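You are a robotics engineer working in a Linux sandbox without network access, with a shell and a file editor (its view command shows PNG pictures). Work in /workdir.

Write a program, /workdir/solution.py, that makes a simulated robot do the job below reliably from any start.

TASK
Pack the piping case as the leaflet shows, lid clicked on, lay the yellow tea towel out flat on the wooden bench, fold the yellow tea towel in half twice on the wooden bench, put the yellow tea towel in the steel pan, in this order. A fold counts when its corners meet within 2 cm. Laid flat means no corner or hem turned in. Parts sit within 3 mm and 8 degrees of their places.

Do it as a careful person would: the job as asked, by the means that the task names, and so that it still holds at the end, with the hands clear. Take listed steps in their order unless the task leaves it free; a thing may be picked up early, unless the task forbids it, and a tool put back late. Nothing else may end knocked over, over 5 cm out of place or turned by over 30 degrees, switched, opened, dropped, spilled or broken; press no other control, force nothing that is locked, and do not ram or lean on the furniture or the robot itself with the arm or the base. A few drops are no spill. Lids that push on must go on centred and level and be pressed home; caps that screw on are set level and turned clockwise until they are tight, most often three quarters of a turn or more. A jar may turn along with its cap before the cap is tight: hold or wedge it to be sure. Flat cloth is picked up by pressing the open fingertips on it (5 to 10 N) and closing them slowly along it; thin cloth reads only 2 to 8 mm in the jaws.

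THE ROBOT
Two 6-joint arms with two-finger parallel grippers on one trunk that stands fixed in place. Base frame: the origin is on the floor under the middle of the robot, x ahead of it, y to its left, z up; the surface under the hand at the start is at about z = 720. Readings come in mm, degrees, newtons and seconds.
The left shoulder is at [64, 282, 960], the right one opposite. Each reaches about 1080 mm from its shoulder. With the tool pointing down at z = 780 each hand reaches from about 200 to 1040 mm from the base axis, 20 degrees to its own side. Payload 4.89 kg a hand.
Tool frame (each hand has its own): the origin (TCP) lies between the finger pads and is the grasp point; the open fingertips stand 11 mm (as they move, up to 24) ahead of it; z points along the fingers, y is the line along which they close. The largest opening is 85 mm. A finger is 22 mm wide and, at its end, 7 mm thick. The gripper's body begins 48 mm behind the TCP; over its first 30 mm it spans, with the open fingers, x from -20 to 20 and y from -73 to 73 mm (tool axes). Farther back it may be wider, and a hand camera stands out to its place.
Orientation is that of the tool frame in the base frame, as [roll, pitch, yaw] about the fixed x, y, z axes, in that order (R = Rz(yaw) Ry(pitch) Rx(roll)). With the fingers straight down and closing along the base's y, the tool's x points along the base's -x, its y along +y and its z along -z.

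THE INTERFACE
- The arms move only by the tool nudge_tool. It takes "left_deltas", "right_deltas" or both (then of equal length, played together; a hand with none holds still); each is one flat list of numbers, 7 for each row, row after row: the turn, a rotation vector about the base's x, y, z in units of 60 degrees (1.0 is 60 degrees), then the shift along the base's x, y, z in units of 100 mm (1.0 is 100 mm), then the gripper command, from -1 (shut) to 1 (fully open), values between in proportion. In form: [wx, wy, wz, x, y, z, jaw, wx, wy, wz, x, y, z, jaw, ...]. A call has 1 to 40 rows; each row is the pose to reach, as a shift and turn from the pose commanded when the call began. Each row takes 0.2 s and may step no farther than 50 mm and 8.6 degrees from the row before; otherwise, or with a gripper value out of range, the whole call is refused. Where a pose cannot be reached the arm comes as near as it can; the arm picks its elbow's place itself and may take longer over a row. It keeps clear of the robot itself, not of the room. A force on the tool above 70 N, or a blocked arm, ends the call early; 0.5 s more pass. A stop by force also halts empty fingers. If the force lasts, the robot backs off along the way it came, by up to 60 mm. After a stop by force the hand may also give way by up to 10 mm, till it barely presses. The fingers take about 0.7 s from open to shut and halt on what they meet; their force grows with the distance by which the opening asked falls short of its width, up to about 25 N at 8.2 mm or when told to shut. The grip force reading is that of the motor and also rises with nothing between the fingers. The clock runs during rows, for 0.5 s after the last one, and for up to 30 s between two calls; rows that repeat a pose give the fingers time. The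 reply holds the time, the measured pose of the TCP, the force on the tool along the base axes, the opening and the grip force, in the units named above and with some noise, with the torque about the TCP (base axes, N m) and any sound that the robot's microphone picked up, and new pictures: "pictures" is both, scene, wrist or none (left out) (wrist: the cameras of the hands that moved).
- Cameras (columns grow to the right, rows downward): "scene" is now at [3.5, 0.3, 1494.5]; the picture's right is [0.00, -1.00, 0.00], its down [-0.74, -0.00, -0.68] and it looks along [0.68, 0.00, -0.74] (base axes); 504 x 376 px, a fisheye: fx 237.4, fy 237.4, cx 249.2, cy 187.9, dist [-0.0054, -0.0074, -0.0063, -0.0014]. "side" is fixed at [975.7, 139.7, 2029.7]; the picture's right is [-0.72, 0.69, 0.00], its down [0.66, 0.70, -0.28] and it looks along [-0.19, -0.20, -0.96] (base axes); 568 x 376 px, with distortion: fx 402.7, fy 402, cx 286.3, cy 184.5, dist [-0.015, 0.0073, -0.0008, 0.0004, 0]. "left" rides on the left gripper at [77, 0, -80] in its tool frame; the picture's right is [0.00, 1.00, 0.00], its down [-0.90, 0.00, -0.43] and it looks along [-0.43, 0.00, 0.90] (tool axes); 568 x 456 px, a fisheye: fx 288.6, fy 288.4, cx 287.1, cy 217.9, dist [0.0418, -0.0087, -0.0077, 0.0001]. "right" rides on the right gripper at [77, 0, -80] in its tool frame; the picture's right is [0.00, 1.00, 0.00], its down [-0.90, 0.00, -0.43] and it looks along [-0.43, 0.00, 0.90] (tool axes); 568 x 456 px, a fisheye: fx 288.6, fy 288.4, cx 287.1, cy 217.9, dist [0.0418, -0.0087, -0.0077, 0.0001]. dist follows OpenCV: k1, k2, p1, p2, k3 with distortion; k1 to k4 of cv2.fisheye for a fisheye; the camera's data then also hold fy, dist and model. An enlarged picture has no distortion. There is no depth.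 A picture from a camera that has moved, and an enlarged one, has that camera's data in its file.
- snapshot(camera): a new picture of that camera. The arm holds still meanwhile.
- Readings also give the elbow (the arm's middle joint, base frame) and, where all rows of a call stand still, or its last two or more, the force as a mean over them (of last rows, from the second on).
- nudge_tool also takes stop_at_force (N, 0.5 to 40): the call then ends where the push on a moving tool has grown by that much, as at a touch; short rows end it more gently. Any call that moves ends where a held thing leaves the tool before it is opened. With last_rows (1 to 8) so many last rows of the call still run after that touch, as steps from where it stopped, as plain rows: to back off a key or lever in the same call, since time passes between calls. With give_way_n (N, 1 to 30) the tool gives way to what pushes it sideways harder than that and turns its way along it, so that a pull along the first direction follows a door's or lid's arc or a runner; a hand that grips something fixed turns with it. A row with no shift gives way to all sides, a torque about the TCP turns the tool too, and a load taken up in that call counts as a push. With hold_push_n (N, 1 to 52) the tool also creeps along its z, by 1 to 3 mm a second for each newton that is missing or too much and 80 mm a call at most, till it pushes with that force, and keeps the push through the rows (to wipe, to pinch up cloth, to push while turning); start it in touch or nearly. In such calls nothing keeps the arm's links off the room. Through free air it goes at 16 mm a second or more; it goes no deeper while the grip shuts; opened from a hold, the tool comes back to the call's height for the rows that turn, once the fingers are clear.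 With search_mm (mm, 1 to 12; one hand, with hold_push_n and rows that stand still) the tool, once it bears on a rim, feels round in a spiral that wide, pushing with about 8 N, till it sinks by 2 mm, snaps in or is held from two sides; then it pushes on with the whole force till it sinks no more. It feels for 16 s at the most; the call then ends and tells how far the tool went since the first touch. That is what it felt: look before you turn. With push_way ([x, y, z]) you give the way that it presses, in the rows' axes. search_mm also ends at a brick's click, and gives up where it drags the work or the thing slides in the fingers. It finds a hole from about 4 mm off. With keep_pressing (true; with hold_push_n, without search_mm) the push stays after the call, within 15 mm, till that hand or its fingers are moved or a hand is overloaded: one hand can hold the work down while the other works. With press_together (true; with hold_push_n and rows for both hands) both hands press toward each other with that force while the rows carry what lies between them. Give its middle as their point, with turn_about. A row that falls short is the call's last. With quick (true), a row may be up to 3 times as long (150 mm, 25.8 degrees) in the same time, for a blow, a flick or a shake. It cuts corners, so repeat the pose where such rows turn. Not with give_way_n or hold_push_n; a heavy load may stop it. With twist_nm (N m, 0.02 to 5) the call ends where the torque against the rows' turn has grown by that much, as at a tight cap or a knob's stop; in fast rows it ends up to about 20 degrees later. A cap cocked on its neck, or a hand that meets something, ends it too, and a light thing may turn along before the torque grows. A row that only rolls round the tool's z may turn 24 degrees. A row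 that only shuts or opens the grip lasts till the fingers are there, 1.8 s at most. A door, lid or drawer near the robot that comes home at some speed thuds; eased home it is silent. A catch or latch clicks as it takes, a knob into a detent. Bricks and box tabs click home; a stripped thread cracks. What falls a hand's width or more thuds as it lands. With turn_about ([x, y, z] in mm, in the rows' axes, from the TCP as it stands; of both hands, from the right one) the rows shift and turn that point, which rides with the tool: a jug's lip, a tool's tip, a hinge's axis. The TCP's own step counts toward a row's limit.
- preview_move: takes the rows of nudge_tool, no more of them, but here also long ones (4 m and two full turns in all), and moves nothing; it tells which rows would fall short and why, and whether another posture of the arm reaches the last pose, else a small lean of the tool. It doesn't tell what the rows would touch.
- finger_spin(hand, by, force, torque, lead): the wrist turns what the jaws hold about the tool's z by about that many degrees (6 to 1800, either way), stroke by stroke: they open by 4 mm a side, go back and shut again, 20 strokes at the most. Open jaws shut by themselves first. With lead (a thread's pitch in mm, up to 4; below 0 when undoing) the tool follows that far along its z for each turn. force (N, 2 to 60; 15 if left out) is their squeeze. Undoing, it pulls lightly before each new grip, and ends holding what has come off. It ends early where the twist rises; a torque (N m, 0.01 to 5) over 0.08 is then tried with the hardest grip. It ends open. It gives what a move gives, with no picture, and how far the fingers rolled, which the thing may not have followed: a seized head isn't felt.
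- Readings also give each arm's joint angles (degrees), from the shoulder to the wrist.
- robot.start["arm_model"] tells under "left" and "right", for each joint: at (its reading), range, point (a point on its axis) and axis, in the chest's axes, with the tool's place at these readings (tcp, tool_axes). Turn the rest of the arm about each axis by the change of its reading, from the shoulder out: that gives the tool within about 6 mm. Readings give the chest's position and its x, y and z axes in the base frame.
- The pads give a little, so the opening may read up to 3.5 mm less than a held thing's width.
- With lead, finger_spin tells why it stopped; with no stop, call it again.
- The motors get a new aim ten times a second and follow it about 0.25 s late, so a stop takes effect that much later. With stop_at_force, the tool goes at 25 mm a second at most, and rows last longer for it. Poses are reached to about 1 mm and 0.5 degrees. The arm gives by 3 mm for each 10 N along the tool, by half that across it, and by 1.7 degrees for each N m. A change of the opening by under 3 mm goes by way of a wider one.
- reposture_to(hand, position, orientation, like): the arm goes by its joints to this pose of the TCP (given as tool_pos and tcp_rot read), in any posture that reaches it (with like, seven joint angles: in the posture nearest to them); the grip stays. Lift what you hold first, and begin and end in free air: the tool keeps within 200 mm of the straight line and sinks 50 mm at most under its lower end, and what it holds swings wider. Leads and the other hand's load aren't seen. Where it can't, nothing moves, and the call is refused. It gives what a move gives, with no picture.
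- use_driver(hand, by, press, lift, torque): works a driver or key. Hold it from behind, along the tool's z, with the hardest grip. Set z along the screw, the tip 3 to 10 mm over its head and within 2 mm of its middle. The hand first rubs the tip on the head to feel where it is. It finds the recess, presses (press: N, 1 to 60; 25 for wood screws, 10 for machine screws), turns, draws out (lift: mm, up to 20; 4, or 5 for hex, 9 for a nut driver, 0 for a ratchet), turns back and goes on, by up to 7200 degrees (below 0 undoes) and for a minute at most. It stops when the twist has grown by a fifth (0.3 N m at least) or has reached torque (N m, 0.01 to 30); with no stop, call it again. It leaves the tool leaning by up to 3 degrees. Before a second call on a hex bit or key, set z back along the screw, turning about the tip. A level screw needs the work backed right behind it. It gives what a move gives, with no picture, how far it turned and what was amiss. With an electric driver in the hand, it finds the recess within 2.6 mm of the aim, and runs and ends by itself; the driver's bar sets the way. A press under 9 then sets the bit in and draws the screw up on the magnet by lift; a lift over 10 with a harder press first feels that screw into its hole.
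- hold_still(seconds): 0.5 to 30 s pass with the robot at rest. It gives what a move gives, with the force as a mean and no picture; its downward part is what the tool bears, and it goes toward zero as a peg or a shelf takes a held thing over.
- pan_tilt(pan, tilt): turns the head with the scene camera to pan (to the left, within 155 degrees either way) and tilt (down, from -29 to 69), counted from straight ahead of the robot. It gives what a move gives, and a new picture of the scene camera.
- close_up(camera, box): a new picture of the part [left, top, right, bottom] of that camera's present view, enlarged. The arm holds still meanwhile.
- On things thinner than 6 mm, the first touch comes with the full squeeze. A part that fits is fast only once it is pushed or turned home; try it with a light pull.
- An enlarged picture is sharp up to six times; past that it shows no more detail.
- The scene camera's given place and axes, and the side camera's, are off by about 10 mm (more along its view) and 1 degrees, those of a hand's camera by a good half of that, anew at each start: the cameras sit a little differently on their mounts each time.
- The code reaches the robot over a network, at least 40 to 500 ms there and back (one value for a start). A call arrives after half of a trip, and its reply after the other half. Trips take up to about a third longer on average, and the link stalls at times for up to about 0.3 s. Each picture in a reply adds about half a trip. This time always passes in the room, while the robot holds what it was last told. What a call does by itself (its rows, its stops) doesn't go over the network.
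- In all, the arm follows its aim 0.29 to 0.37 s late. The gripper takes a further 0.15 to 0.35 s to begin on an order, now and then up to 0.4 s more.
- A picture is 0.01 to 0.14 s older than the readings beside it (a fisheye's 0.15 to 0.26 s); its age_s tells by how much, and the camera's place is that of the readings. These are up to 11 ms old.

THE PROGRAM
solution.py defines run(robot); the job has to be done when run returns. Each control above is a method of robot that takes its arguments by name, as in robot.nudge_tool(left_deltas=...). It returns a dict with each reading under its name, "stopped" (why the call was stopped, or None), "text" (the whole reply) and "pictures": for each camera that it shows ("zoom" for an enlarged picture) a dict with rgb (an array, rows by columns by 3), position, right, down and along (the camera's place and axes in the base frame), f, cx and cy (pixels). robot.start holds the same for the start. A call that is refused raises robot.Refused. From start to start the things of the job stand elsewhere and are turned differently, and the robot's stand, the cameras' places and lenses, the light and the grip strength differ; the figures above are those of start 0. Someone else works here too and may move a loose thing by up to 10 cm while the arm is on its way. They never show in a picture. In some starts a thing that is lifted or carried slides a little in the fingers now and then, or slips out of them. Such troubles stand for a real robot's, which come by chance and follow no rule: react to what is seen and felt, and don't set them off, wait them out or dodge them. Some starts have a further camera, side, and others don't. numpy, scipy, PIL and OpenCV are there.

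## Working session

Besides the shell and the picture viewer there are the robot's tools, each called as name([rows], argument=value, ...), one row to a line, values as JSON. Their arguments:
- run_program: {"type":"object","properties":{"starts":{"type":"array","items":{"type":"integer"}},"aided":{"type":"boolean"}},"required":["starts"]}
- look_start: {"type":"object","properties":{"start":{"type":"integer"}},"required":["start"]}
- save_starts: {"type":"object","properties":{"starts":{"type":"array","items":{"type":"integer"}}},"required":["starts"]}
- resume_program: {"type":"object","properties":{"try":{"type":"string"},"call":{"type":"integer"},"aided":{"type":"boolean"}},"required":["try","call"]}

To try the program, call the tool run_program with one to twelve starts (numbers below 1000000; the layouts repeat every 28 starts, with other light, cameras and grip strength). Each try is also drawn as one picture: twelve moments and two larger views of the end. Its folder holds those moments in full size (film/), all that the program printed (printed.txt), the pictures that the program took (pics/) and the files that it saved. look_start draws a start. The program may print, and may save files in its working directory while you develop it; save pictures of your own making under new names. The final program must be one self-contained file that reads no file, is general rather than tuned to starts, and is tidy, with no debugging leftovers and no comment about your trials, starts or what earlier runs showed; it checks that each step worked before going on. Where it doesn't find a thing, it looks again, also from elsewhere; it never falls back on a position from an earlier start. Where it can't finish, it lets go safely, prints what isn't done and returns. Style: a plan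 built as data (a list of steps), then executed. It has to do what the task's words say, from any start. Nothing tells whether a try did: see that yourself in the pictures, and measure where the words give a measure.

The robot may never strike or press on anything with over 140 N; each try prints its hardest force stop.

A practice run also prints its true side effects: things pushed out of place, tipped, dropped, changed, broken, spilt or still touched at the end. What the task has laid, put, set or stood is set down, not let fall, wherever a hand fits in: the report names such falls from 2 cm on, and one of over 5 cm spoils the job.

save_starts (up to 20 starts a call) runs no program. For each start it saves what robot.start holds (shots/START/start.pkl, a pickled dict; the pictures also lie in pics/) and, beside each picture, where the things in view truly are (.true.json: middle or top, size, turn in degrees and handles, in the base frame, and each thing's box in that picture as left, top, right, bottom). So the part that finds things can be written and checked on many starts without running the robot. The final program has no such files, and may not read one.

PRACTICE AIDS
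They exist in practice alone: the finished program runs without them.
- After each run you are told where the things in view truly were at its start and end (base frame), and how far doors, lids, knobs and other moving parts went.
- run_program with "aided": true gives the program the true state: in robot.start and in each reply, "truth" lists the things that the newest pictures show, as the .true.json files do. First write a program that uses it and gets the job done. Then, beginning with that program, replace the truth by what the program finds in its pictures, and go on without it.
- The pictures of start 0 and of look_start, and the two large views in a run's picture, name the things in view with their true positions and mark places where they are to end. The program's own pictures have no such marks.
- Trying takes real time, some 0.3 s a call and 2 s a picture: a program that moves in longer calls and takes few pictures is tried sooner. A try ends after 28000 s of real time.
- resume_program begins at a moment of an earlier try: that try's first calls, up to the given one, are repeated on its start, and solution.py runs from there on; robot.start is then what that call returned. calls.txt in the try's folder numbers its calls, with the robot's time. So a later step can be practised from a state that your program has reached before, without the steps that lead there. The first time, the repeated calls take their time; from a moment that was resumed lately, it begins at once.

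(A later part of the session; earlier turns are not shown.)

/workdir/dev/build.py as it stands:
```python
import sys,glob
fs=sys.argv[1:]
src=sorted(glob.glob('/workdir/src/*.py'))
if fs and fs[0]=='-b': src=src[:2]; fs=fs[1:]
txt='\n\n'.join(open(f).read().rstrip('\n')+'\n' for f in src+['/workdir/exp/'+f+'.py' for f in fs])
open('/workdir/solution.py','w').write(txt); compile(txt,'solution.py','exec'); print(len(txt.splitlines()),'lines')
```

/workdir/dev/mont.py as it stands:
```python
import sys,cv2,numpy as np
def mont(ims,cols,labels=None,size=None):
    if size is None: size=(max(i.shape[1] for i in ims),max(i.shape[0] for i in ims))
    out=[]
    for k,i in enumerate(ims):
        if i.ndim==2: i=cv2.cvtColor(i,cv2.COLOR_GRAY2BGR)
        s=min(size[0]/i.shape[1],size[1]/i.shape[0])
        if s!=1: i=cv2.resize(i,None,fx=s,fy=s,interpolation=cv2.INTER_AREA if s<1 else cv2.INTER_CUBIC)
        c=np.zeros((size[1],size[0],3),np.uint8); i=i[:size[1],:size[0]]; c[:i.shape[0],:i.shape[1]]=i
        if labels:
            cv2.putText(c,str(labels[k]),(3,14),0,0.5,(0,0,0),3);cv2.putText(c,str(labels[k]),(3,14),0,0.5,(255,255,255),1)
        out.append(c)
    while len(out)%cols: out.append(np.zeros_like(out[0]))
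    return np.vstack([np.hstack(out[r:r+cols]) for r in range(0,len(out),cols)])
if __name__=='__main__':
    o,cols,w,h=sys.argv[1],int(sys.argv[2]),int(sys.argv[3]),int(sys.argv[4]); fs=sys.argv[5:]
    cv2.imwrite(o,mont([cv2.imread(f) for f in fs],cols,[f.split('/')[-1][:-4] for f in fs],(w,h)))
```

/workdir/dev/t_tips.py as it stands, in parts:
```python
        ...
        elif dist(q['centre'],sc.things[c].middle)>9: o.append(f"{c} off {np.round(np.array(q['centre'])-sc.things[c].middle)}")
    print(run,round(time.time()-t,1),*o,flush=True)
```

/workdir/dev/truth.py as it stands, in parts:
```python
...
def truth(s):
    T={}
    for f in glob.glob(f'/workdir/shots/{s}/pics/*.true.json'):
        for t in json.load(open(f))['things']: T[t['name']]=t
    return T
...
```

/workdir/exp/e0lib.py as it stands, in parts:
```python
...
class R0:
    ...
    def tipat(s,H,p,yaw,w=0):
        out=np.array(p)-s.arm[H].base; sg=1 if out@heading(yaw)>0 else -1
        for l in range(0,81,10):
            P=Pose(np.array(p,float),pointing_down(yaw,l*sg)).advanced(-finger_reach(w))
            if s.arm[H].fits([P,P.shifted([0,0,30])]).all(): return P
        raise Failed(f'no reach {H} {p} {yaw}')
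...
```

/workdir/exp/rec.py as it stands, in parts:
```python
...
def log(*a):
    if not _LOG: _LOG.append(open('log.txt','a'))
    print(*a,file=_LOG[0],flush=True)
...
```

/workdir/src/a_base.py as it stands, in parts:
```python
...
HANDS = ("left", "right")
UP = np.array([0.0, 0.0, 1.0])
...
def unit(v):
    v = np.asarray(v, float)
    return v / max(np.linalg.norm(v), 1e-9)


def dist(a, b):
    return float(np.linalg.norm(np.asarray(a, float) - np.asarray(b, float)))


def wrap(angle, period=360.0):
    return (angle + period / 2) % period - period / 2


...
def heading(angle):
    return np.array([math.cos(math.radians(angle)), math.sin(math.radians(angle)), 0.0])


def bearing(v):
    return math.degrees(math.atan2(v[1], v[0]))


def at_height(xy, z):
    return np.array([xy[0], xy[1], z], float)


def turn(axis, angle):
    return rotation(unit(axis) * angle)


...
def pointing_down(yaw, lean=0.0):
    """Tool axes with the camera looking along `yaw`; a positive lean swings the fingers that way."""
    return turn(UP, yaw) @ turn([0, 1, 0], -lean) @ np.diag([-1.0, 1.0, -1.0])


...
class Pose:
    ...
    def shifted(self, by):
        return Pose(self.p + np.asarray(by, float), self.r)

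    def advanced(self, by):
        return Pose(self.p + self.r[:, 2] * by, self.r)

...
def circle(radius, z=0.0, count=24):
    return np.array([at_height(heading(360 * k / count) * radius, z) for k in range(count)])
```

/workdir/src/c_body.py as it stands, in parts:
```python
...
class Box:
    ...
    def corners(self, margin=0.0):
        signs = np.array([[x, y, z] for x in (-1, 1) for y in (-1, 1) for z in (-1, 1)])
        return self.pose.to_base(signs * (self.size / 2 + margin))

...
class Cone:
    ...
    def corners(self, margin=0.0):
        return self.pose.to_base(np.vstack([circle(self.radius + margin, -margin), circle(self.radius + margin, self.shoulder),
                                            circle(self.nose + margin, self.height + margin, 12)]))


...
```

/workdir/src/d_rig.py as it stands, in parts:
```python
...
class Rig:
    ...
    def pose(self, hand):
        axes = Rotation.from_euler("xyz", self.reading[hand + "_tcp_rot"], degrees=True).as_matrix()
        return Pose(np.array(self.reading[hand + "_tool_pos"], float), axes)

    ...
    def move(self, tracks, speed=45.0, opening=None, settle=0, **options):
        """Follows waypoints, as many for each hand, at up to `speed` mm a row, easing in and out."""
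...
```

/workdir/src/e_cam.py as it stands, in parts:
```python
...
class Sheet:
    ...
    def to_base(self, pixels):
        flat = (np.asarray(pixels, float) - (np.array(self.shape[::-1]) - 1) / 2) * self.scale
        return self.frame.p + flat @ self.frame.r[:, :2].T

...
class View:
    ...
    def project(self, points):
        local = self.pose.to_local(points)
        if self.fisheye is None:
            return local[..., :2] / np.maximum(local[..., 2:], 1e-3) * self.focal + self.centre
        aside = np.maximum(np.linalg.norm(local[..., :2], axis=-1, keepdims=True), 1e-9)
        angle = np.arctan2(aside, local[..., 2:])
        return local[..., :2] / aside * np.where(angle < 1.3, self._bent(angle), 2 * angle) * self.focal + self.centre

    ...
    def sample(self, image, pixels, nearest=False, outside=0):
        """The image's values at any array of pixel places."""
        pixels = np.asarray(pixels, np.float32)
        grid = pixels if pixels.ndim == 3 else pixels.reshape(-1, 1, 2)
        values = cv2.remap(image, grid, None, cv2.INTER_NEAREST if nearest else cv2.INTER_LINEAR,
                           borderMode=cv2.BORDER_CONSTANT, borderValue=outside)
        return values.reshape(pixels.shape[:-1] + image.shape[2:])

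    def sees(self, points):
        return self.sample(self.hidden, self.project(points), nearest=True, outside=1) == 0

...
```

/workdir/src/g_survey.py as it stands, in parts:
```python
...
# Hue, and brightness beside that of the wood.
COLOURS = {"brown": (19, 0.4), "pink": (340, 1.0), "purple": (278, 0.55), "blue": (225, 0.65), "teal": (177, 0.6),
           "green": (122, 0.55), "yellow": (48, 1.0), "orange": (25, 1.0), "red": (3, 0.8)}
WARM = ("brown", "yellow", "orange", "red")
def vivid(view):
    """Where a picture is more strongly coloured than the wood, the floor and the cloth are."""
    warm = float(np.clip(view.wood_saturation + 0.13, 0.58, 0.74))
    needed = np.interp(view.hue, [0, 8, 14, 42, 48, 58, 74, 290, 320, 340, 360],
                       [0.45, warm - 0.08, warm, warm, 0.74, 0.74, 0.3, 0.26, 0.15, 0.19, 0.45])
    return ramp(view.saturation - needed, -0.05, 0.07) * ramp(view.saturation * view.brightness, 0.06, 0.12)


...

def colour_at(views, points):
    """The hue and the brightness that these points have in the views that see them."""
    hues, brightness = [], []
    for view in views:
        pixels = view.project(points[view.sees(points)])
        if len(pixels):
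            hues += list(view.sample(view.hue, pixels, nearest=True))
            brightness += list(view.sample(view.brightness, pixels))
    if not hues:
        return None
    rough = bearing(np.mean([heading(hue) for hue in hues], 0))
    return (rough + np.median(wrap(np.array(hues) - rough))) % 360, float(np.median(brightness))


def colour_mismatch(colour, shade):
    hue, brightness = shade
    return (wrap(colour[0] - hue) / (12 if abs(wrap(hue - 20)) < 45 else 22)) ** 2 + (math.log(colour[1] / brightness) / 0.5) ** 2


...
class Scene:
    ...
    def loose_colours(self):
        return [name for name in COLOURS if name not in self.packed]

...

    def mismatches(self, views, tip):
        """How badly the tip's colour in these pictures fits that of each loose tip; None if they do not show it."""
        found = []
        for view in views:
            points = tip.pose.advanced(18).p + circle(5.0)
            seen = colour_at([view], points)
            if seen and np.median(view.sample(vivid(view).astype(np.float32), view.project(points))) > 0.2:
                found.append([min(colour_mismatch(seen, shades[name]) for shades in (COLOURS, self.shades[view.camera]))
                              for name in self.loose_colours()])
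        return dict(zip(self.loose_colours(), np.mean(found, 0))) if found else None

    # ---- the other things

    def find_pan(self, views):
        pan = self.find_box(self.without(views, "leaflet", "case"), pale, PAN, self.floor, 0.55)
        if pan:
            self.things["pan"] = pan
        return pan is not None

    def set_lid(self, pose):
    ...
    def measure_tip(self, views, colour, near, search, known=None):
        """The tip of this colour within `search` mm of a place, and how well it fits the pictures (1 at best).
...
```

```bash
cd /workdir && python - <<'E'
def sub(path,a,b,cnt=1):
    s=open(path).read(); assert s.count(a)>=1,(path,a); open(path,'w').write(s.replace(a,b,cnt))
s=open('src/g_survey.py').read()
a=s.index('    def mismatches('); b=s.index('    # ---- the other things')
s=s[:a]+'''    def mismatches(self, views, tip):
        """How badly the tip's colour in these pictures fits that of each loose tip; None if they do not show it."""
        points = tip.pose.to_base(np.vstack([circle(radius, z) for radius, z in ((9.5, 7), (9.5, 14), (7, 21), (5, 29))]))
        hues, glare, brightness = [], [], []
        for view in views:
            pixels = view.project(points[view.sees(points)])
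            pixels = pixels[view.sample(vivid(view).astype(np.float32), pixels) > 0.3] if len(pixels) else pixels
            if len(pixels) > 10:
                hues += list(view.sample(view.hue, pixels, nearest=True))
                glare += list(view.sample(view.rgb, pixels, nearest=True).max(1))
                brightness += list(view.sample(view.brightness, pixels))
        if not hues:
            return None
        seen = typical_hue(np.array(hues)[np.array(glare) <= max(np.percentile(glare, 15), 240)]), np.median(brightness)
        return {name: colour_mismatch(seen, COLOURS[name]) for name in self.loose_colours()}

'''+s[b:]
s=s.replace('''    if not hues:
        return None
    rough = bearing(np.mean([heading(hue) for hue in hues], 0))
    return (rough + np.median(wrap(np.array(hues) - rough))) % 360, float(np.median(brightness))
''','''    return (typical_hue(np.array(hues)), float(np.median(brightness))) if hues else None
''').replace('''def colour_at(''','''def typical_hue(hues):
    rough = bearing(np.mean([heading(hue) for hue in hues], 0))
    return (rough + np.median(wrap(hues - rough))) % 360


def colour_at(''')
open('src/g_survey.py','w').write(s)
s=open('dev/t_tips.py').read()
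s=s.replace("    print(run,","""    if os.environ.get('M'):
        for c in WARM:
            q=T[c+' piping tip']; p=np.array(q['centre']); best=sorted((v for v in O if v.sees(p+circle(14.)).mean()>.6),key=lambda v:dist(v.pose.p,p)/unit(v.pose.p-p)[2]**3)[:2]
            if best:
                tip,_=sc.measure_tip(best,c,p,10.); m=tip and sc.mismatches(best,tip)
                if m: r=sorted(m,key=m.get); o.append(f"| {c[:3]} {m[c]:.1f} {[x for x in r if x!=c][0][:3]} {min(m[x] for x in r if x!=c):.1f}")
    print(run,""")
open('dev/t_tips.py','w').write(s)
E
export M=1; ls runs | grep -E "^01[012]" | xargs -P2 -n11 python dev/t_tips.py 2>&1 | tail -24 | sed -E 's/[a-z]+ off \[[ -]*[0-9]\. +-?[0-9]\. +-?1?[0-9]\.\]//g'
```

```text
010_start9 6.3 | bro 0.1 ora 2.4 | yel 0.2 ora 2.4 | ora 0.2 red 2.4 | red 0.0 ora 3.2
010_start0 6.7   | bro 0.2 ora 2.0 | yel 0.1 ora 4.9 | ora 0.0 yel 3.1 | red 0.0 ora 3.2
010_start1 6.3  | bro 0.0 ora 3.5 | yel 0.0 ora 3.8 | ora 0.3 red 1.9 | red 0.1 bro 2.9
011_start0 6.5 | bro 0.3 ora 1.9 | yel 0.0 ora 4.2 | ora 0.1 yel 2.9 | red 0.1 ora 2.7
010_start11 6.1 teal hidden | bro 0.0 ora 4.2 | yel 0.0 ora 3.8 | ora 0.0 red 3.2 | red 0.0 ora 3.2
011_start22 7.5 | bro 0.2 ora 2.2 | yel 0.0 ora 3.9 | ora 0.0 red 3.3 | red 0.1 ora 2.5
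010_start18 7.1 | bro 0.2 ora 2.0 | yel 0.1 ora 3.5 | ora 0.2 red 2.6 | red 0.0 pin 3.4
011_start8 7.4  | bro 0.1 red 4.8 | yel 0.1 ora 2.6 | ora 0.4 red 1.9 | red 0.0 bro 3.2
010_start2 6.5 pink off [-1. 15. -2.] | bro 0.0 ora 3.9 | yel 0.0 ora 4.5 | ora 0.1 red 2.5 | red 0.0 ora 2.8
012_start33 8.3 | bro 0.1 red 4.3 | yel 0.4 ora 2.1 | ora 0.3 red 1.9 | red 0.0 ora 3.0
010_start21 5.9 orange off [-4. 21.  2.] | bro 0.1 ora 2.8 | yel 0.0 ora 3.8 | ora 0.1 yel 3.3 | red 0.0 ora 3.3
012_start36 7.2   | bro 0.0 ora 4.3 | yel 0.0 ora 4.0 | ora 0.1 red 2.5 | red 0.0 ora 3.3
010_start22 6.8 | bro 0.0 ora 2.9 | yel 0.0 ora 2.9 | ora 0.1 red 2.7 | red 0.1 ora 2.7
012_start38 7.0  | bro 0.1 ora 2.5 | yel 0.1 ora 2.4 | ora 0.1 red 2.5 | red 0.0 ora 3.1
010_start26 6.5 | bro 0.0 ora 3.1 | yel 0.0 ora 3.9 | ora 0.0 red 3.6 | red 0.2 ora 2.2
012_start41 6.9 | bro 0.0 ora 4.2 | yel 0.0 ora 3.1 | ora 0.2 red 2.4 | red 0.3 bro 3.4
010_start4 5.5 blue MISSING | bro 0.0 ora 3.6 | yel 0.1 ora 2.8 | ora 0.1 red 3.7 | red 0.3 ora 3.4
010_start7 6.0 | bro 0.0 ora 3.4 | yel 0.1 ora 4.3 | ora 0.0 red 3.4 | red 0.0 ora 3.4
012_start46 6.5 | bro 1.1 ora 0.7 | yel 0.1 ora 5.0 | ora 0.0 red 3.5 | red 0.3 bro 2.8
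010_start8 6.8   | bro 0.1 red 4.4 | yel 0.1 ora 3.0 | ora 0.7 bro 1.5 | red 0.1 bro 2.6
012_start49 6.1 | bro 0.2 ora 2.2 | yel 0.0 ora 4.0 | ora 0.8 yel 1.2 | red 0.0 ora 2.8
```

```bash
cd /workdir && sed -i 's/"brown": (19, 0.4)/"brown": (19, 0.45)/' src/g_survey.py
cat exp/e6.py | head -60; echo ------; cat exp/e5.py; grep -n "def " exp/e0lib.py; sed -n 28,36p runs/008_start13/calls.txt
```

```text
def run(robot):
    g=R0(robot)
    V=[('a',46,30,9,7,0),('a',56,36,9,7,0),('a',56,36,16,7,0),('a',46,30,16,7,0),('d',46,34,0,7,0),('d',56,40,0,7,0),('b',46,28,16,7,0),('a',40,26,13,7,0),('a',46,30,13,10,0),('a',46,30,13,5,0),('a',50,32,13,7,30),('d',50,36,0,7,30)]
    g.move({'left':[(Pose(np.array([600,250,950.]),pointing_down(0)),60)],'right':[(Pose(np.array([600,-400,950.]),pointing_down(0)),60)]},pictures='scene')
    for v in V:
        for H,k,o,fr in (('left',1,2,0),('right',2,1,3)):
            kind,w,i1,i2,F,lean=v
            C=g.corners(); e=unit((C[o]-C[k])*[1,1,0]); f=unit((C[fr]-C[k])*[1,1,0]); f=unit(f-e*(f@e))
            p,yaw={'a':(C[k]+e*i1+f*i2,bearing(f)),'d':(C[k]+unit(e+f)*i1,bearing(e+f)),'b':(C[k]+f*i1+e*i2,bearing(e))}[kind]
            P=Pose(at_height(p,730+11*math.sin(math.radians(lean))),pointing_down(yaw,lean)).advanced(-finger_reach(w))
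            g.move({H:[(P.shifted([0,0,40]),w),(P,w)]})
            g.move({H:[(P.shifted([0,0,-16]),w)]},speed=4,stop_at_force=4)
            r1=g.move({H:[(None,w,1),(None,0,7),(None,0,1)]},hold_push_n=F,push_way=[0,0,-1]); Q=g.pose(H)
            r2=g.move({H:[(Q.shifted(f*25+[0,0,70]),0)]},speed=20,settle=1,pictures='wrist')
            rel=g.pose(H).advanced(24).to_local(g.corners()[k]).round()
            g.move({H:[(Q.shifted([0,0,6]),0),(None,w,3),(Q.shifted([0,0,70]),w),(Q.shifted(-e*70+[0,0,110]),w)]},pictures='wrist')
            log('RES',v,H[0],r1[H+'_gripper_width'],r2[H+'_gripper_width'],r2[H+'_finger_force'],rel,'after',(g.corners()[k]-C[k]).round())
------
def run(robot):
    g=R0(robot); D=pointing_down(0)
    B=np.array(g.truth['wooden bench']['top']); x0=B[0]-337; yc=B[1]+35
    var=int(round(robot.start['left_tool_pos'][0]*10))%4; log('VAR',var)
    T=lambda H,p,yaw=0:(g.tipat(H,p,yaw),None)
    def look(H='right',x=170):
        g.move({H:[(Pose(np.array([x0+x,yc,1090.]),pointing_down(0,-10)),85)]},pictures='wrist'); g.tw()
    def park(H): g.move({H:[(Pose(np.array([x0+80,yc+(380 if H=='left' else -380),1000.]),D),None)]})
    def grab(H,k,off,yaw,w=46):
        for t in range(3):
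            C=g.corners()
            if g.pinch2(H,C[k]+off(C)*(1+.3*t),yaw,w=w+8*t)>0.8: return
            g.move({H:[(g.pose(H).shifted([0,0,100]),60)]},pictures='wrist'); g.tw()
        raise Failed('pinch')
    def stretch():
        g.move({'left':[(g.pose('left').shifted([0,90,0]),0)],'right':[(g.pose('right').shifted([0,-90,0]),0)]},speed=5,stop_at_force=2.5)
        h=(g.pose('left').p[1]-g.pose('right').p[1])/2-2; log('half',h); return h
    def both(path,h,**kw): g.move({H:[T(H,[x0+x,yc+s*h,z]) for x,z in path] for H,s in(('left',1),('right',-1))},speed=40,**kw)
    def release():
        g.move({H:[(None,36,2),(g.pose(H).shifted([0,0,80]),36)] for H in HANDS})
    g.move({'left':[(Pose(np.array([x0+200,yc+250,1050.]),D),85)],'right':[(Pose(np.array([x0+80,yc-380,1050.]),D),85)]},pictures='wrist')
    g.clear_tips(); park('left'); look()
    C=g.corners(); m=g.mid(); k=int(np.argmax(np.linalg.norm((C-m)[:,:2],axis=1)-(C[:,2]-720))); n=unit((m-C[k])*[1,1,0])
    grab('right',k,lambda C:n*28,wrap(bearing(n),180))
    g.move({'right':[T('right',[x0+200,yc,1000]),T('right',[x0+170,yc+140,1235]),T('right',[x0+170,yc+120,1200]),T('right',[x0+170,yc-150,950]),T('right',[x0+170,yc-330,870])]},speed=40)
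    look('left',130); c=(k+2)%4
    grab('left',c,lambda C:np.array([0,-28,0.]),0)
    both([(200,900),(330,1020)],190); h=stretch()
    both([(350,1000),(330,950),(130,820),(40,810)],h)
    g.move({'left':[T('left',[x0+40,yc+h-100,790]),(None,50,3),(Pose(np.array([x0+40,yc+h-80,900.]),D),50)],'right':[T('right',[x0+40,yc-h-60,810]),(None,0,3),(None,0)]})
    look('left',130); b={0:3,3:0,1:2,2:1}[k]
    grab('left',b,lambda C:np.array([-28,0,0.]),0)
    both([(150,900),(120,1160)],95); h=stretch()
    both([(-50,1160),(-50,950),(20,830),(220,790),(400,770),(420,740)],h); release(); park('left'); look()
    for rep in range(2):
        C=g.corners(); near=sorted(np.argsort(C[:,0])[:2],key=lambda i:-C[i,1]); e=unit((C[near[0]]-C[near[1]])*[1,1,0]); f=np.cross(e,UP); yaw=bearing(f)
        park('right')
        grab('left',near[0],lambda C:-e*30+f*9,yaw); grab('right',near[1],lambda C:e*30+f*9,yaw)
        if rep==1: break
        both([(150,950),(300,1150)],110); h=stretch()
        both([(440,1150),(430,1115),(300,960),(120,800),(50,760),(30,730)],h); release(); park('left'); look()
    log('FLAT, corners pinched')
    far=sorted(np.argsort(C[:,0])[2:],key=lambda i:-C[i,1])
    S={'left':g.pose('left').advanced(24).p,'right':g.pose('right').advanced(24).p}
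    E={'left':C[far[0]]-e*24-f*9,'right':C[far[1]]+e*24-f*9}
    lean=(0,-30,0,-30)[var]; over=(0,0,12,12)[var]
    pth={}
    for H in HANDS:
        pth[H]=[]
        for a in np.linspace(0,1,13)[1:]:
            s=(1-math.cos(a*math.pi))/2
            p=S[H]+(E[H]+f*over-S[H])*s; p[2]=735+140*math.sin(a*math.pi)+15*(1-a)
            pth[H].append((Pose(p,pointing_down(yaw,lean*s)).advanced(-24),None))
    g.move(pth,speed=40,pictures='both'); g.tw(); release(); park('left'); look(x=230)
    log(time.time()-g.t0)
3:def log(*a):
8:    def __init__(s, robot):
13:    def take(s,r):
19:    def pose(s,h):
21:    def move(s,paths,speed=45,spin=8,settle=0,pictures='none',**kw):
47:    def zoom(s,cam,box):
49:    def tw(s):
52:    def corners(s): return np.array(s.truth['yellow tea towel']['own_corners'])
53:    def mid(s): return np.array(s.truth['yellow tea towel']['centre'])
54:    def pinch(s,H,p,yaw,w=36,f=6):
60:    def top(s,H,c,z=1030):
63:    def tool(s,H,p,yaw,leans=(0,10,20,30,40,50,60,70,80)):
69:    def tipat(s,H,p,yaw,w=0):
75:    def pinch2(s,H,p,yaw,w=50,f=7,n=8,z=720):
82:    def clear_tips(s):
28 106.0 s nudge_tool
29 112.4 s nudge_tool
30 114.7 s nudge_tool
31 117.8 s nudge_tool
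32 120.5 s nudge_tool
33 123.5 s nudge_tool
34 126.4 s nudge_tool
35 128.2 s nudge_tool
36 133.1 s nudge_tool
```

```bash
cd /workdir && sed -n 1,53p exp/e0lib.py; grep -nE "TW|towel|FLAT|VAR|half" runs/008_start13/log.txt | cut -c1-200 | tail -12; ls runs/008_start13/pics | grep png | tr '\n' ' '; tail -n +37 runs/008_start13/calls.txt | tr '\n' ';'
```

```text
_LOG=[]
def log(*a):
    if not _LOG: _LOG.append(open('log.txt','a'))
    print(*a,file=_LOG[0],flush=True)

class R0:
    def __init__(s, robot):
        s.robot=robot; s.last=robot.start; s.jaw={h:(85. if robot.start[h+'_gripper_width']>8 else 0.) for h in HANDS}
        for h in HANDS:
            if s.jaw[h]: s.jaw[h]=robot.start[h+'_gripper_width']
        s.arm={h:Arm(h,robot.start) for h in HANDS}; s.t0=time.time(); s.truth={}; s.take(robot.start)
    def take(s,r):
        if 'left_tool_pos' in r: s.last=r
        tr=r.get('truth')
        if tr:
            for t in (tr['things'] if isinstance(tr,dict) else tr): s.truth[t['name']]=t
        return r
    def pose(s,h):
        return Pose(np.array(s.last[h+'_tool_pos']),Rotation.from_euler('xyz',s.last[h+'_tcp_rot'],degrees=True).as_matrix())
    def move(s,paths,speed=45,spin=8,settle=0,pictures='none',**kw):
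        # paths: hand -> list of (Pose, jaw or None[, minrows])
        cur={h:s.pose(h) for h in paths}; st=dict(cur); rows={h:[] for h in paths}
        for k in range(len(next(iter(paths.values())))):
            n=1
            for h in paths:
                w=paths[h][k]; P=w[0] or cur[h]
                n=max(n,math.ceil(dist(P.p,cur[h].p)/speed),math.ceil(np.linalg.norm(turn_between(cur[h].r,P.r))/spin),w[2] if len(w)>2 else 1)
            for h in paths:
                w=paths[h][k]; P=w[0] or cur[h]; j0=s.jaw[h]; j1=j0 if w[1] is None else w[1]
                for i in range(1,n+1): rows[h].append((cur[h].toward(P,i/n),j0+(j1-j0)*i/n))
                cur[h]=P; s.jaw[h]=j1
        for h in paths: rows[h]+=[rows[h][-1]]*settle
        N=len(next(iter(rows.values())))
        for a in range(0,N,40):
            args={}
            for h in paths:
                o=[]
                for P,j in rows[h][a:a+40]: o+=list(turn_between(st[h].r,P.r)/60)+list((P.p-st[h].p)/100)+[min(1,j/42.5-1)]
                args[h+'_deltas']=[float(x) for x in o]; st[h]=rows[h][min(a+40,N)-1][0]
            t=time.time(); ts=s.last['time']
            r=s.take(s.robot.nudge_tool(pictures=pictures if a+40>=N else 'none',**args,**kw))
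            log(f"[{r['time']:.1f} +{r['time']-ts:.1f} real {time.time()-t:.1f}]",*[f"{h[0]} {r[h+'_tool_pos']} F{r.get(h+'_mean force',r[h+'_ft_force'])} w{r[h+'_gripper_width']} g{r[h+'_finger_force']}" for h in paths],(r['stopped'] or '')[:70],
                  [k+':'+str(v) for k,v in r.items() if not k.startswith(('left_','right_','left joints','right joints','chest','head','stopped')) and k not in('text','pictures','time','stopped','truth')])
            if r['stopped']: break
        return r
    def zoom(s,cam,box):
        r=s.take(s.robot.close_up(camera=cam,box=box)); s.tw(); return r
    def tw(s):
        t=s.truth.get('yellow tea towel')
        if t: log('   towel',t['own_corners'],t['lies_open'],t['top_z'])
    def corners(s): return np.array(s.truth['yellow tea towel']['own_corners'])
    def mid(s): return np.array(s.truth['yellow tea towel']['centre'])
9:   towel [[772.0, -54.0, 721.0], [694.0, -147.0, 721.0], [718.0, -145.0, 769.0], [905.0, -1.0, 721.0]] 0.26 784.0
16:   towel [[622.0, -289.0, 728.0], [519.0, -79.0, 721.0], [675.0, -181.0, 721.0], [676.0, -424.0, 885.0]] 0.36 892.0
23:half 225.20000000000002
27:   towel [[654.0, -262.0, 721.0], [523.0, 25.0, 721.0], [670.0, -133.0, 721.0], [546.0, -380.0, 823.0]] 0.42 830.0
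34:half 111.1
39:   towel [[937.0, 17.0, 721.0], [529.0, 14.0, 721.0], [562.0, -303.0, 721.0], [954.0, -223.0, 721.0]] 0.88 750.0
50:   towel [[924.0, 38.0, 721.0], [537.0, 0.0, 748.0], [525.0, -271.0, 721.0], [931.0, -233.0, 721.0]] 0.87 763.0
57:half 119.55
62:   towel [[865.0, -242.0, 721.0], [698.0, -162.0, 721.0], [498.0, -249.0, 721.0], [890.0, -240.0, 722.0]] 0.39 756.0
72:FLAT, corners pinched
74:   towel [[889.0, -235.0, 721.0], [692.0, -159.0, 722.0], [626.0, -264.0, 854.0], [854.0, -229.0, 721.0]] 0.29 873.0
78:   towel [[890.0, -235.0, 721.0], [692.0, -158.0, 721.0], [593.0, -268.0, 721.0], [856.0, -227.0, 721.0]] 0.34 765.0
000_left.png 000_right.png 000_scene.png 000_side.png 001_left.png 001_right.png 010_right.png 019_left.png 032_left.png 046_right.png 060_right.png 072_right.png 085_left.png 085_right.png 085_scene.png 088_right.png 37 134.8 s nudge_tool;38 137.5 s nudge_tool;39 139.4 s nudge_tool;40 143.5 s nudge_tool;41 144.8 s nudge_tool;42 146.2 s nudge_tool;43 148.5 s nudge_tool;44 150.3 s nudge_tool;45 159.6 s nudge_tool;46 161.3 s nudge_tool;47 164.8 s nudge_tool;48 166.3 s nudge_tool;49 171.8 s nudge_tool;50 174.5 s nudge_tool;51 176.8 s nudge_tool;52 179.3 s nudge_tool;53 182.1 s nudge_tool;54 185.8 s nudge_tool;55 187.8 s nudge_tool;56 194.3 s nudge_tool;57 196.0 s nudge_tool;58 199.1 s nudge_tool;59 201.1 s nudge_tool;60 209.3 s nudge_tool;61 211.0 s nudge_tool;62 213.3 s nudge_tool;63 215.9 s nudge_tool;64 219.4 s nudge_tool;65 222.3 s nudge_tool;
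```

```bash
cd /workdir && sed -n 60,81p exp/e0lib.py; sed -n 40,61p runs/008_start13/log.txt | cut -c1-170
```

```text
    def top(s,H,c,z=1030):
        s.move({H:[(Pose(at_height([c[0]-50,c[1]],z),pointing_down(0,-10)),85)]},pictures='wrist',settle=1); s.tw()

    def tool(s,H,p,yaw,leans=(0,10,20,30,40,50,60,70,80)):
        out=np.array(p)-s.arm[H].base; sg=1 if out@heading(yaw)>0 else -1
        for l in leans:
            P=Pose(np.array(p,float),pointing_down(yaw,l*sg))
            if s.arm[H].fits([P]).all(): return P
        raise Failed(f'no reach {H} {p} {yaw}')
    def tipat(s,H,p,yaw,w=0):
        out=np.array(p)-s.arm[H].base; sg=1 if out@heading(yaw)>0 else -1
        for l in range(0,81,10):
            P=Pose(np.array(p,float),pointing_down(yaw,l*sg)).advanced(-finger_reach(w))
            if s.arm[H].fits([P,P.shifted([0,0,30])]).all(): return P
        raise Failed(f'no reach {H} {p} {yaw}')
    def pinch2(s,H,p,yaw,w=50,f=7,n=8,z=720):
        P=s.tipat(H,at_height(p,z+14),yaw,w); P=P.shifted([0,0,11*abs(P.r[2,0])])
        s.move({H:[(s.tool(H,P.p+[0,0,70],yaw),w),(P,w)]})
        s.move({H:[(P.shifted([0,0,-20]),w)]},speed=4,stop_at_force=4)
        s.move({H:[(None,w,1),(None,0,n),(None,0,2)]},hold_push_n=f,push_way=[0,0,-1])
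        r=s.move({H:[(s.pose(H).shifted([0,0,30]),0)]},speed=15,settle=2)
        return r[H+'_gripper_width']
[123.5 +3.0 real 2.2] r [557.1, -488.1, 996.5] F[-0.4, -1.0, -0.2] w85.1 g0.1  []
[126.4 +2.9 real 2.1] l [543.8, -17.5, 751.5] F[0.8, -0.6, -0.3] w46.3 g0.1  []
[128.2 +1.8 real 2.9] l [542.3, -15.0, 743.4] F[-0.5, 0.6, 1.4] w46.3 g0.2 stopped in row 5 (left hand): the force on the tool changed by as much []
[133.1 +4.9 real 11.2] l [542.4, -15.0, 745.7] F[0.27, 0.44, 7.01] w1.8 g24.9  []
[134.8 +1.7 real 5.3] l [543.3, -14.7, 772.6] F[0.01, 0.29, 0.0] w1.8 g24.6  []
[137.5 +2.7 real 10.4] r [533.5, -242.1, 755.1] F[-0.5, 0.6, -1.1] w46.5 g0.0  []
[139.4 +1.9 real 8.8] r [532.7, -242.7, 743.4] F[-0.1, 0.4, 1.4] w46.5 g0.5 stopped in row 5 (right hand): the force on the tool changed by as muc []
[143.5 +4.1 real 15.2] r [532.9, -243.0, 745.7] F[0.03, -0.41, 7.11] w0.0 g13.9  []
[144.8 +1.3 real 3.7] r [533.5, -243.0, 755.8] F[-0.4, 0.2, 0.2] w0.0 g14.0 stopped in row 3 (right hand): the held thing left the tool; the comma []
[146.2 +1.4 real 5.4] r [530.8, -242.8, 856.2] F[0.0, 0.4, -0.6] w60.7 g0.1  []
   towel [[924.0, 38.0, 721.0], [537.0, 0.0, 748.0], [525.0, -271.0, 721.0], [931.0, -233.0, 721.0]] 0.87 763.0
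[148.5 +2.3 real 4.6] r [531.8, -229.9, 753.9] F[0.1, 0.0, -0.3] w53.8 g0.0  []
[150.3 +1.8 real 3.7] r [535.6, -230.7, 742.0] F[0.4, 0.0, 0.9] w54.3 g0.1 stopped in row 5 (right hand): the force on the tool changed by as muc []
[159.6 +9.3 real 23.5] r [535.2, -229.2, 745.8] F[-0.45, 4.07, 7.33] w8.6 g3.7  []
[161.3 +1.7 real 4.4] r [533.3, -228.6, 772.5] F[0.29, 3.96, -0.26] w7.7 g2.5  []
[164.8 +3.5 real 8.1] l [775.9, 5.2, 1175.6] F[1.2, -7.7, 0.9] w2.6 g24.8 r [784.0, -215.1, 1175.1] F[0.6, 7.9, -0.5] w2.5 g9.3  []
[166.3 +1.5 real 3.0] l [775.1, 15.9, 1173.1] F[0.1, 0.2, 0.4] w0.0 g14.7 r [784.4, -227.2, 1174.8] F[-0.4, 0.4, -0.1] w2.5 g8.5 stopped in row 4 (left hand): the held th
half 119.55
[171.8 +5.5 real 12.4] l [512.1, 14.3, 753.1] F[0.4, 0.1, -0.2] w0.0 g14.8 r [513.6, -227.4, 755.4] F[-0.7, -0.3, 1.8] w2.5 g8.6  []
[174.5 +2.7 real 4.3] l [513.4, 16.3, 832.6] F[-0.6, -0.9, -0.8] w36.1 g0.1 r [515.6, -227.2, 831.9] F[0.0, -0.8, -0.7] w35.8 g0.1  []
[176.8 +2.3 real 1.1] l [561.1, 272.8, 999.6] F[0.3, 0.5, -0.3] w36.1 g0.1  []
[179.3 +2.5 real 2.5] r [650.6, -103.9, 1096.0] F[0.2, -0.6, 0.2] w85.2 g0.0  []
```

```bash
cd /workdir && cat > exp/f0.py <<'E'
class G(R0):
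    def setup(g):
        B=np.array(g.truth['wooden bench']['top']) if 'wooden bench' in g.truth else np.array([821,-140,720]); g.x0=B[0]-347; g.yc=B[1]+20
    def park(g,*Hs): g.move({H:[(Pose(np.array([g.x0+60,g.yc+(380 if H=='left' else -380),1000.]),pointing_down(0)),None)] for H in Hs})
    def look(g,x=230,z=1090.):
        g.park('left'); g.move({'right':[(Pose(np.array([g.x0+x,g.yc,z]),pointing_down(0,-12)),85)]},pictures='wrist',settle=1); g.tw(); g.park('right')
    def pinchn(g,T,w=50,f=7,n=8,z=720):
        P={H:g.tipat(H,at_height(p,z+18),yaw,w) for H,(p,yaw) in T.items()}
        g.move({H:[(P[H].shifted([0,0,90]),w),(P[H],w)] for H in T})
        g.move({H:[(P[H].shifted([0,0,-22]),w)] for H in T},speed=4,stop_at_force=4)
        r=g.move({H:[(None,w,2),(None,0,n),(None,0,2)] for H in T},hold_push_n=f,push_way=[0,0,-1])
        return {H:g.pose(H) for H in T}
    def release(g,Hs,w=40,by=(0,0,80)):
        g.move({H:[(None,w,3),(None,w,1),(g.pose(H).shifted(by),w)] for H in Hs},speed=20)
    def gaps(g,tag):
        C=g.corners(); log('GAPS',tag,{f'{i}{j}':round(dist(C[i],C[j])) for i in range(4) for j in range(i)})
E
cat > exp/f1.py <<'E'
def run(robot):
    g=G(robot); g.setup(); x0,yc=g.x0,g.yc
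    g.park('left','right'); C=g.corners(); g.tw()
    a,b=sorted(np.argsort(C[:,0])[:2],key=lambda i:-C[i,1]); e=unit((C[a]-C[b])*[1,1,0]); f=np.cross(e,UP)
    P=g.pinchn({'left':(C[a]+unit(f-e)*40,bearing(f-e)),'right':(C[b]+unit(f+e)*40,bearing(f+e))})
    h=dist(P['left'].p,P['right'].p)/2-5
    def both(path,h,**kw): return g.move({H:[(Pose(np.array([x0+x,yc+s*h,z]),pointing_down(-45*s,l)).advanced(-24),0) for x,z,l in path] for H,s in(('left',1),('right',-1))},**kw)
    both([(80,780,0),(200,1000,0),(400,1150,25)],h,speed=40)
    g.move({H:[(g.pose(H).shifted([0,25*s,0]),0)] for H,s in(('left',1),('right',-1))},speed=3,stop_at_force=1.5,pictures='scene'); g.tw()
    h=(g.pose('left').advanced(24).p[1]-g.pose('right').advanced(24).p[1])/2-1; log('half',h)
    both([(490,1130,35),(440,1075,30),(330,970,20),(130,795,0),(60,745,0),(45,727,0)],h,speed=35,pictures='scene'); g.tw()
    g.release(HANDS,44); g.look(); g.gaps('flat')
    # fold 1 by middle lift
    C=g.corners(); o=np.argsort(C[:,0]); n=sorted(o[:2],key=lambda i:-C[i,1]); r=sorted(o[2:],key=lambda i:-C[i,1])
    M={'left':(C[n[0]]+C[r[0]])/2,'right':(C[n[1]]+C[r[1]])/2}; e=unit((M['left']-M['right'])*[1,1,0]); f=np.cross(e,UP)
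    P=g.pinchn({'left':(M['left']-e*22,bearing(-e)),'right':(M['right']+e*22,bearing(e))},w=50)
    def path(pts,**kw): return g.move({H:[(Pose(P[H].p+f*x+UP*z-e*s*1,turn(e,-l)@P[H].r),0) for x,z,l in pts] for H,s in(('left',1),('right',-1))},**kw)
    path([(0,100,0),(-40,225,0),(-150,225,0)],speed=30,settle=3,pictures='scene'); g.tw()
    path([(-140,200,0),(-100,150,0),(0,45,0),(50,12,0),(70,6,0)],speed=25,pictures='scene'); g.tw()
    g.release(HANDS,40,f*20+UP*80); g.look(170,1030.); g.gaps('fold1')
    # fold 2 by middle lift, one hand
    C=g.corners(); L=C[np.argsort(-C[:,1])]; ml,mr=L[:2].mean(0),L[2:].mean(0); e=unit((ml-mr)*[1,1,0]); f=np.cross(e,UP); m=(ml+mr)/2+f*98
    P=g.pinchn({'right':(m,bearing(f))},w=60,f=9,z=724)['right']
    def path(pts,**kw): return g.move({'right':[(P.shifted(e*x+UP*z),0) for x,z in pts]},**kw)
    path([(0,80),(-20,180),(-60,185)],speed=25,settle=3,pictures='both'); g.tw()
    path([(-50,150),(-10,100),(60,35),(100,12),(115,8)],speed=25,pictures='scene'); g.tw()
    g.release(['right'],40,e*15+UP*80); g.look(170,1000.); g.gaps('fold2')
E
python dev/build.py -b e0lib f0 f1
```

```text
336 lines
```

resume_program(try="008_start13", call=32, aided=true)

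```text
start 13: the program crashed; ended at 166 s after 11 calls; force stops 0; side effects: none; picture: runs/013_start13/film.png
truly, at the start (base frame, mm): piping case middle [552.0, 223.0, 736.0], turned -90.0 degrees; red piping tip middle [757.0, 361.0, 741.0], turned 2.0 degrees; orange piping tip middle [826.0, 347.0, 741.0], turned -91.0 degrees; yellow piping tip middle [762.0, 127.0, 749.0], turned -27.0 degrees; green piping tip middle [697.0, -25.0, 741.0], turned 30.0 degrees; teal piping tip middle [679.0, 133.0, 749.0], turned 14.0 degrees; blue piping tip middle [736.0, 350.0, 730.0], turned 66.0 degrees; purple piping tip middle [693.0, 369.0, 741.0], turned 104.0 degrees; pink piping tip middle [827.0, 39.0, 741.0], turned 30.0 degrees; brown piping tip middle [694.0, 210.0, 749.0], turned -112.0 degrees; case lid middle [848.0, 195.0, 769.0], turned -90.0 degrees; yellow tea towel middle [781.0, -98.0, 744.0], its own corners [[773.0, -57.0, 722.0], [696.0, -143.0, 722.0], [718.0, -148.0, 773.0], [906.0, -3.0, 721.0]], 25% lying open; wooden bench top [820.0, -140.0, 720.0], turned 90.0 degrees; towel pan top [787.0, -484.0, 724.0], turned -76.0 degrees; black pastry board middle [788.0, 195.0, 724.0], turned -90.0 degrees
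truly, at the end (base frame, mm): piping case middle [552.0, 223.0, 736.0], turned -90.0 degrees; red piping tip middle [757.0, 361.0, 741.0], turned 2.0 degrees; orange piping tip middle [826.0, 347.0, 741.0], turned -91.0 degrees; yellow piping tip middle [762.0, 127.0, 749.0], turned -27.0 degrees; green piping tip middle [531.0, 420.0, 741.0], turned 34.0 degrees; teal piping tip middle [679.0, 133.0, 749.0], turned 14.0 degrees; blue piping tip middle [736.0, 350.0, 730.0], turned 66.0 degrees; purple piping tip middle [693.0, 369.0, 741.0], turned 104.0 degrees; pink piping tip middle [579.0, 420.0, 741.0], turned 32.0 degrees; brown piping tip middle [694.0, 210.0, 749.0], turned -112.0 degrees; case lid middle [848.0, 198.0, 769.0], turned -90.0 degrees; yellow tea towel middle [747.0, -238.0, 728.0], its own corners [[881.0, -222.0, 721.0], [805.0, -250.0, 724.0], [493.0, -296.0, 721.0], [888.0, -303.0, 736.0]], 36% lying open; wooden bench top [820.0, -140.0, 720.0], turned 90.0 degrees; towel pan top [787.0, -484.0, 724.0], turned -76.0 degrees; steel pan middle [787.0, -484.0, 740.0], turned -76.0 degrees; black pastry board middle [788.0, 195.0, 724.0], turned -90.0 degrees
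Traceback (most recent call last):
  File "solution.py", line 325, in run
    P=g.pinchn({'left':(M['left']-e*22,bearing(-e)),'right':(M['right']+e*22,bearing(e))},w=50)
  File "solution.py", line 299, in pinchn
    P={H:g.tipat(H,at_height(p,z+18),yaw,w) for H,(p,yaw) in T.items()}
         ~~~~~~~^^^^^^^^^^^^^^^^^^^^^^^^^^^
  File "solution.py", line 271, in tipat
    raise Failed(f'no reach {H} {p} {yaw}')
<run_path>.Failed: no reach left [ 822.69033815 -244.45681002  738.        ] -157.393475163363
```

```bash
cd /workdir; cut -c1-230 runs/013_start13/log.txt; ls runs/013_start13/pics/*.png | tail -5; cat runs/013_start13/calls.txt | tail -12 | tr '\n' ';'; python dev/mont.py view/a.png 3 568 456 $(ls runs/013_start13/pics/*.png | tail -3)
```

```text
[124.4 +3.9 real 2.3] l [533.9, 258.4, 998.1] F[0.1, -0.5, -0.6] w36.3 g0.0 r [530.0, -499.8, 1002.4] F[0.2, -0.6, 0.2] w85.4 g0.1  []
   towel [[937.0, 17.0, 721.0], [529.0, 14.0, 721.0], [562.0, -303.0, 721.0], [954.0, -223.0, 721.0]] 0.88 750.0
[127.1 +2.7 real 1.5] l [563.2, -12.2, 757.8] F[-0.4, 0.2, 0.8] w50.6 g0.1 r [590.4, -269.0, 755.1] F[0.3, -0.4, 0.1] w50.3 g0.2  []
[129.2 +2.1 real 3.2] l [558.3, -10.3, 743.1] F[1.0, 0.2, 0.0] w50.6 g0.0 r [587.8, -273.6, 742.9] F[0.8, -0.2, 0.7] w50.3 g0.4 stopped in row 6 (right hand): the force on the tool changed by as muc []
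[140.3 +11.1 real 23.4] l [559.3, -10.9, 745.6] F[0.6, -1.55, 7.21] w0.1 g10.7 r [588.3, -272.6, 745.7] F[-0.69, 0.72, 7.37] w2.3 g19.9  []
[145.2 +4.9 real 10.8] l [863.6, 15.0, 1167.4] F[0.5, -0.3, -0.2] w0.1 g10.6 r [863.3, -255.4, 1170.5] F[-0.7, -0.1, -0.2] w2.3 g20.2  []
[147.9 +2.7 real 5.9] l [865.9, 38.6, 1169.0] F[-0.2, -0.2, 0.1] w0.1 g10.3 r [864.4, -279.5, 1169.7] F[-0.3, 0.1, -0.5] w2.3 g20.0  []
   towel [[847.0, -208.0, 721.0], [908.0, -272.0, 881.0], [841.0, -287.0, 1135.0], [884.0, -301.0, 802.0]] 0.1 1162.0
half 150.88864812492073
[153.6 +5.7 real 16.5] l [518.2, 34.0, 747.5] F[0.6, 0.1, 0.1] w0.1 g10.4 r [517.6, -272.1, 751.7] F[0.2, -0.1, 0.0] w2.3 g19.6  []
   towel [[881.0, -222.0, 721.0], [805.0, -250.0, 724.0], [490.0, -292.0, 725.0], [887.0, -304.0, 736.0]] 0.35 751.0
[157.4 +3.8 real 4.8] l [517.3, 33.9, 829.0] F[0.7, -0.7, 0.3] w44.0 g0.1 r [517.6, -272.4, 829.3] F[0.7, -0.6, 0.1] w44.2 g0.0  []
[159.8 +2.4 real 1.2] l [533.9, 257.9, 999.5] F[0.5, 1.3, 0.3] w44.0 g0.0  []
[162.4 +2.6 real 3.0] r [704.9, -118.9, 1092.9] F[-0.5, 1.2, 0.0] w85.4 g0.0  []
   towel [[881.0, -222.0, 721.0], [805.0, -250.0, 724.0], [493.0, -296.0, 721.0], [888.0, -303.0, 736.0]] 0.36 751.0
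[165.5 +3.1 real 1.8] r [529.3, -499.1, 997.7] F[0.5, -0.4, 0.7] w85.4 g0.1  []
GAPS flat {'10': 81, '20': 395, '21': 315, '30': 83, '31': 99, '32': 395}
runs/013_start13/pics/047_right.png
runs/013_start13/pics/056_scene.png
runs/013_start13/pics/057_scene.png
runs/013_start13/pics/060_right.png
32 120.5 s nudge_tool;33 124.4 s nudge_tool;34 127.1 s nudge_tool;35 129.2 s nudge_tool;36 140.3 s nudge_tool;37 145.2 s nudge_tool;38 147.9 s nudge_tool;39 153.6 s nudge_tool;40 157.4 s nudge_tool;41 159.8 s nudge_tool;42 162.4 s nudge_tool;43 165.5 s nudge_tool;
```

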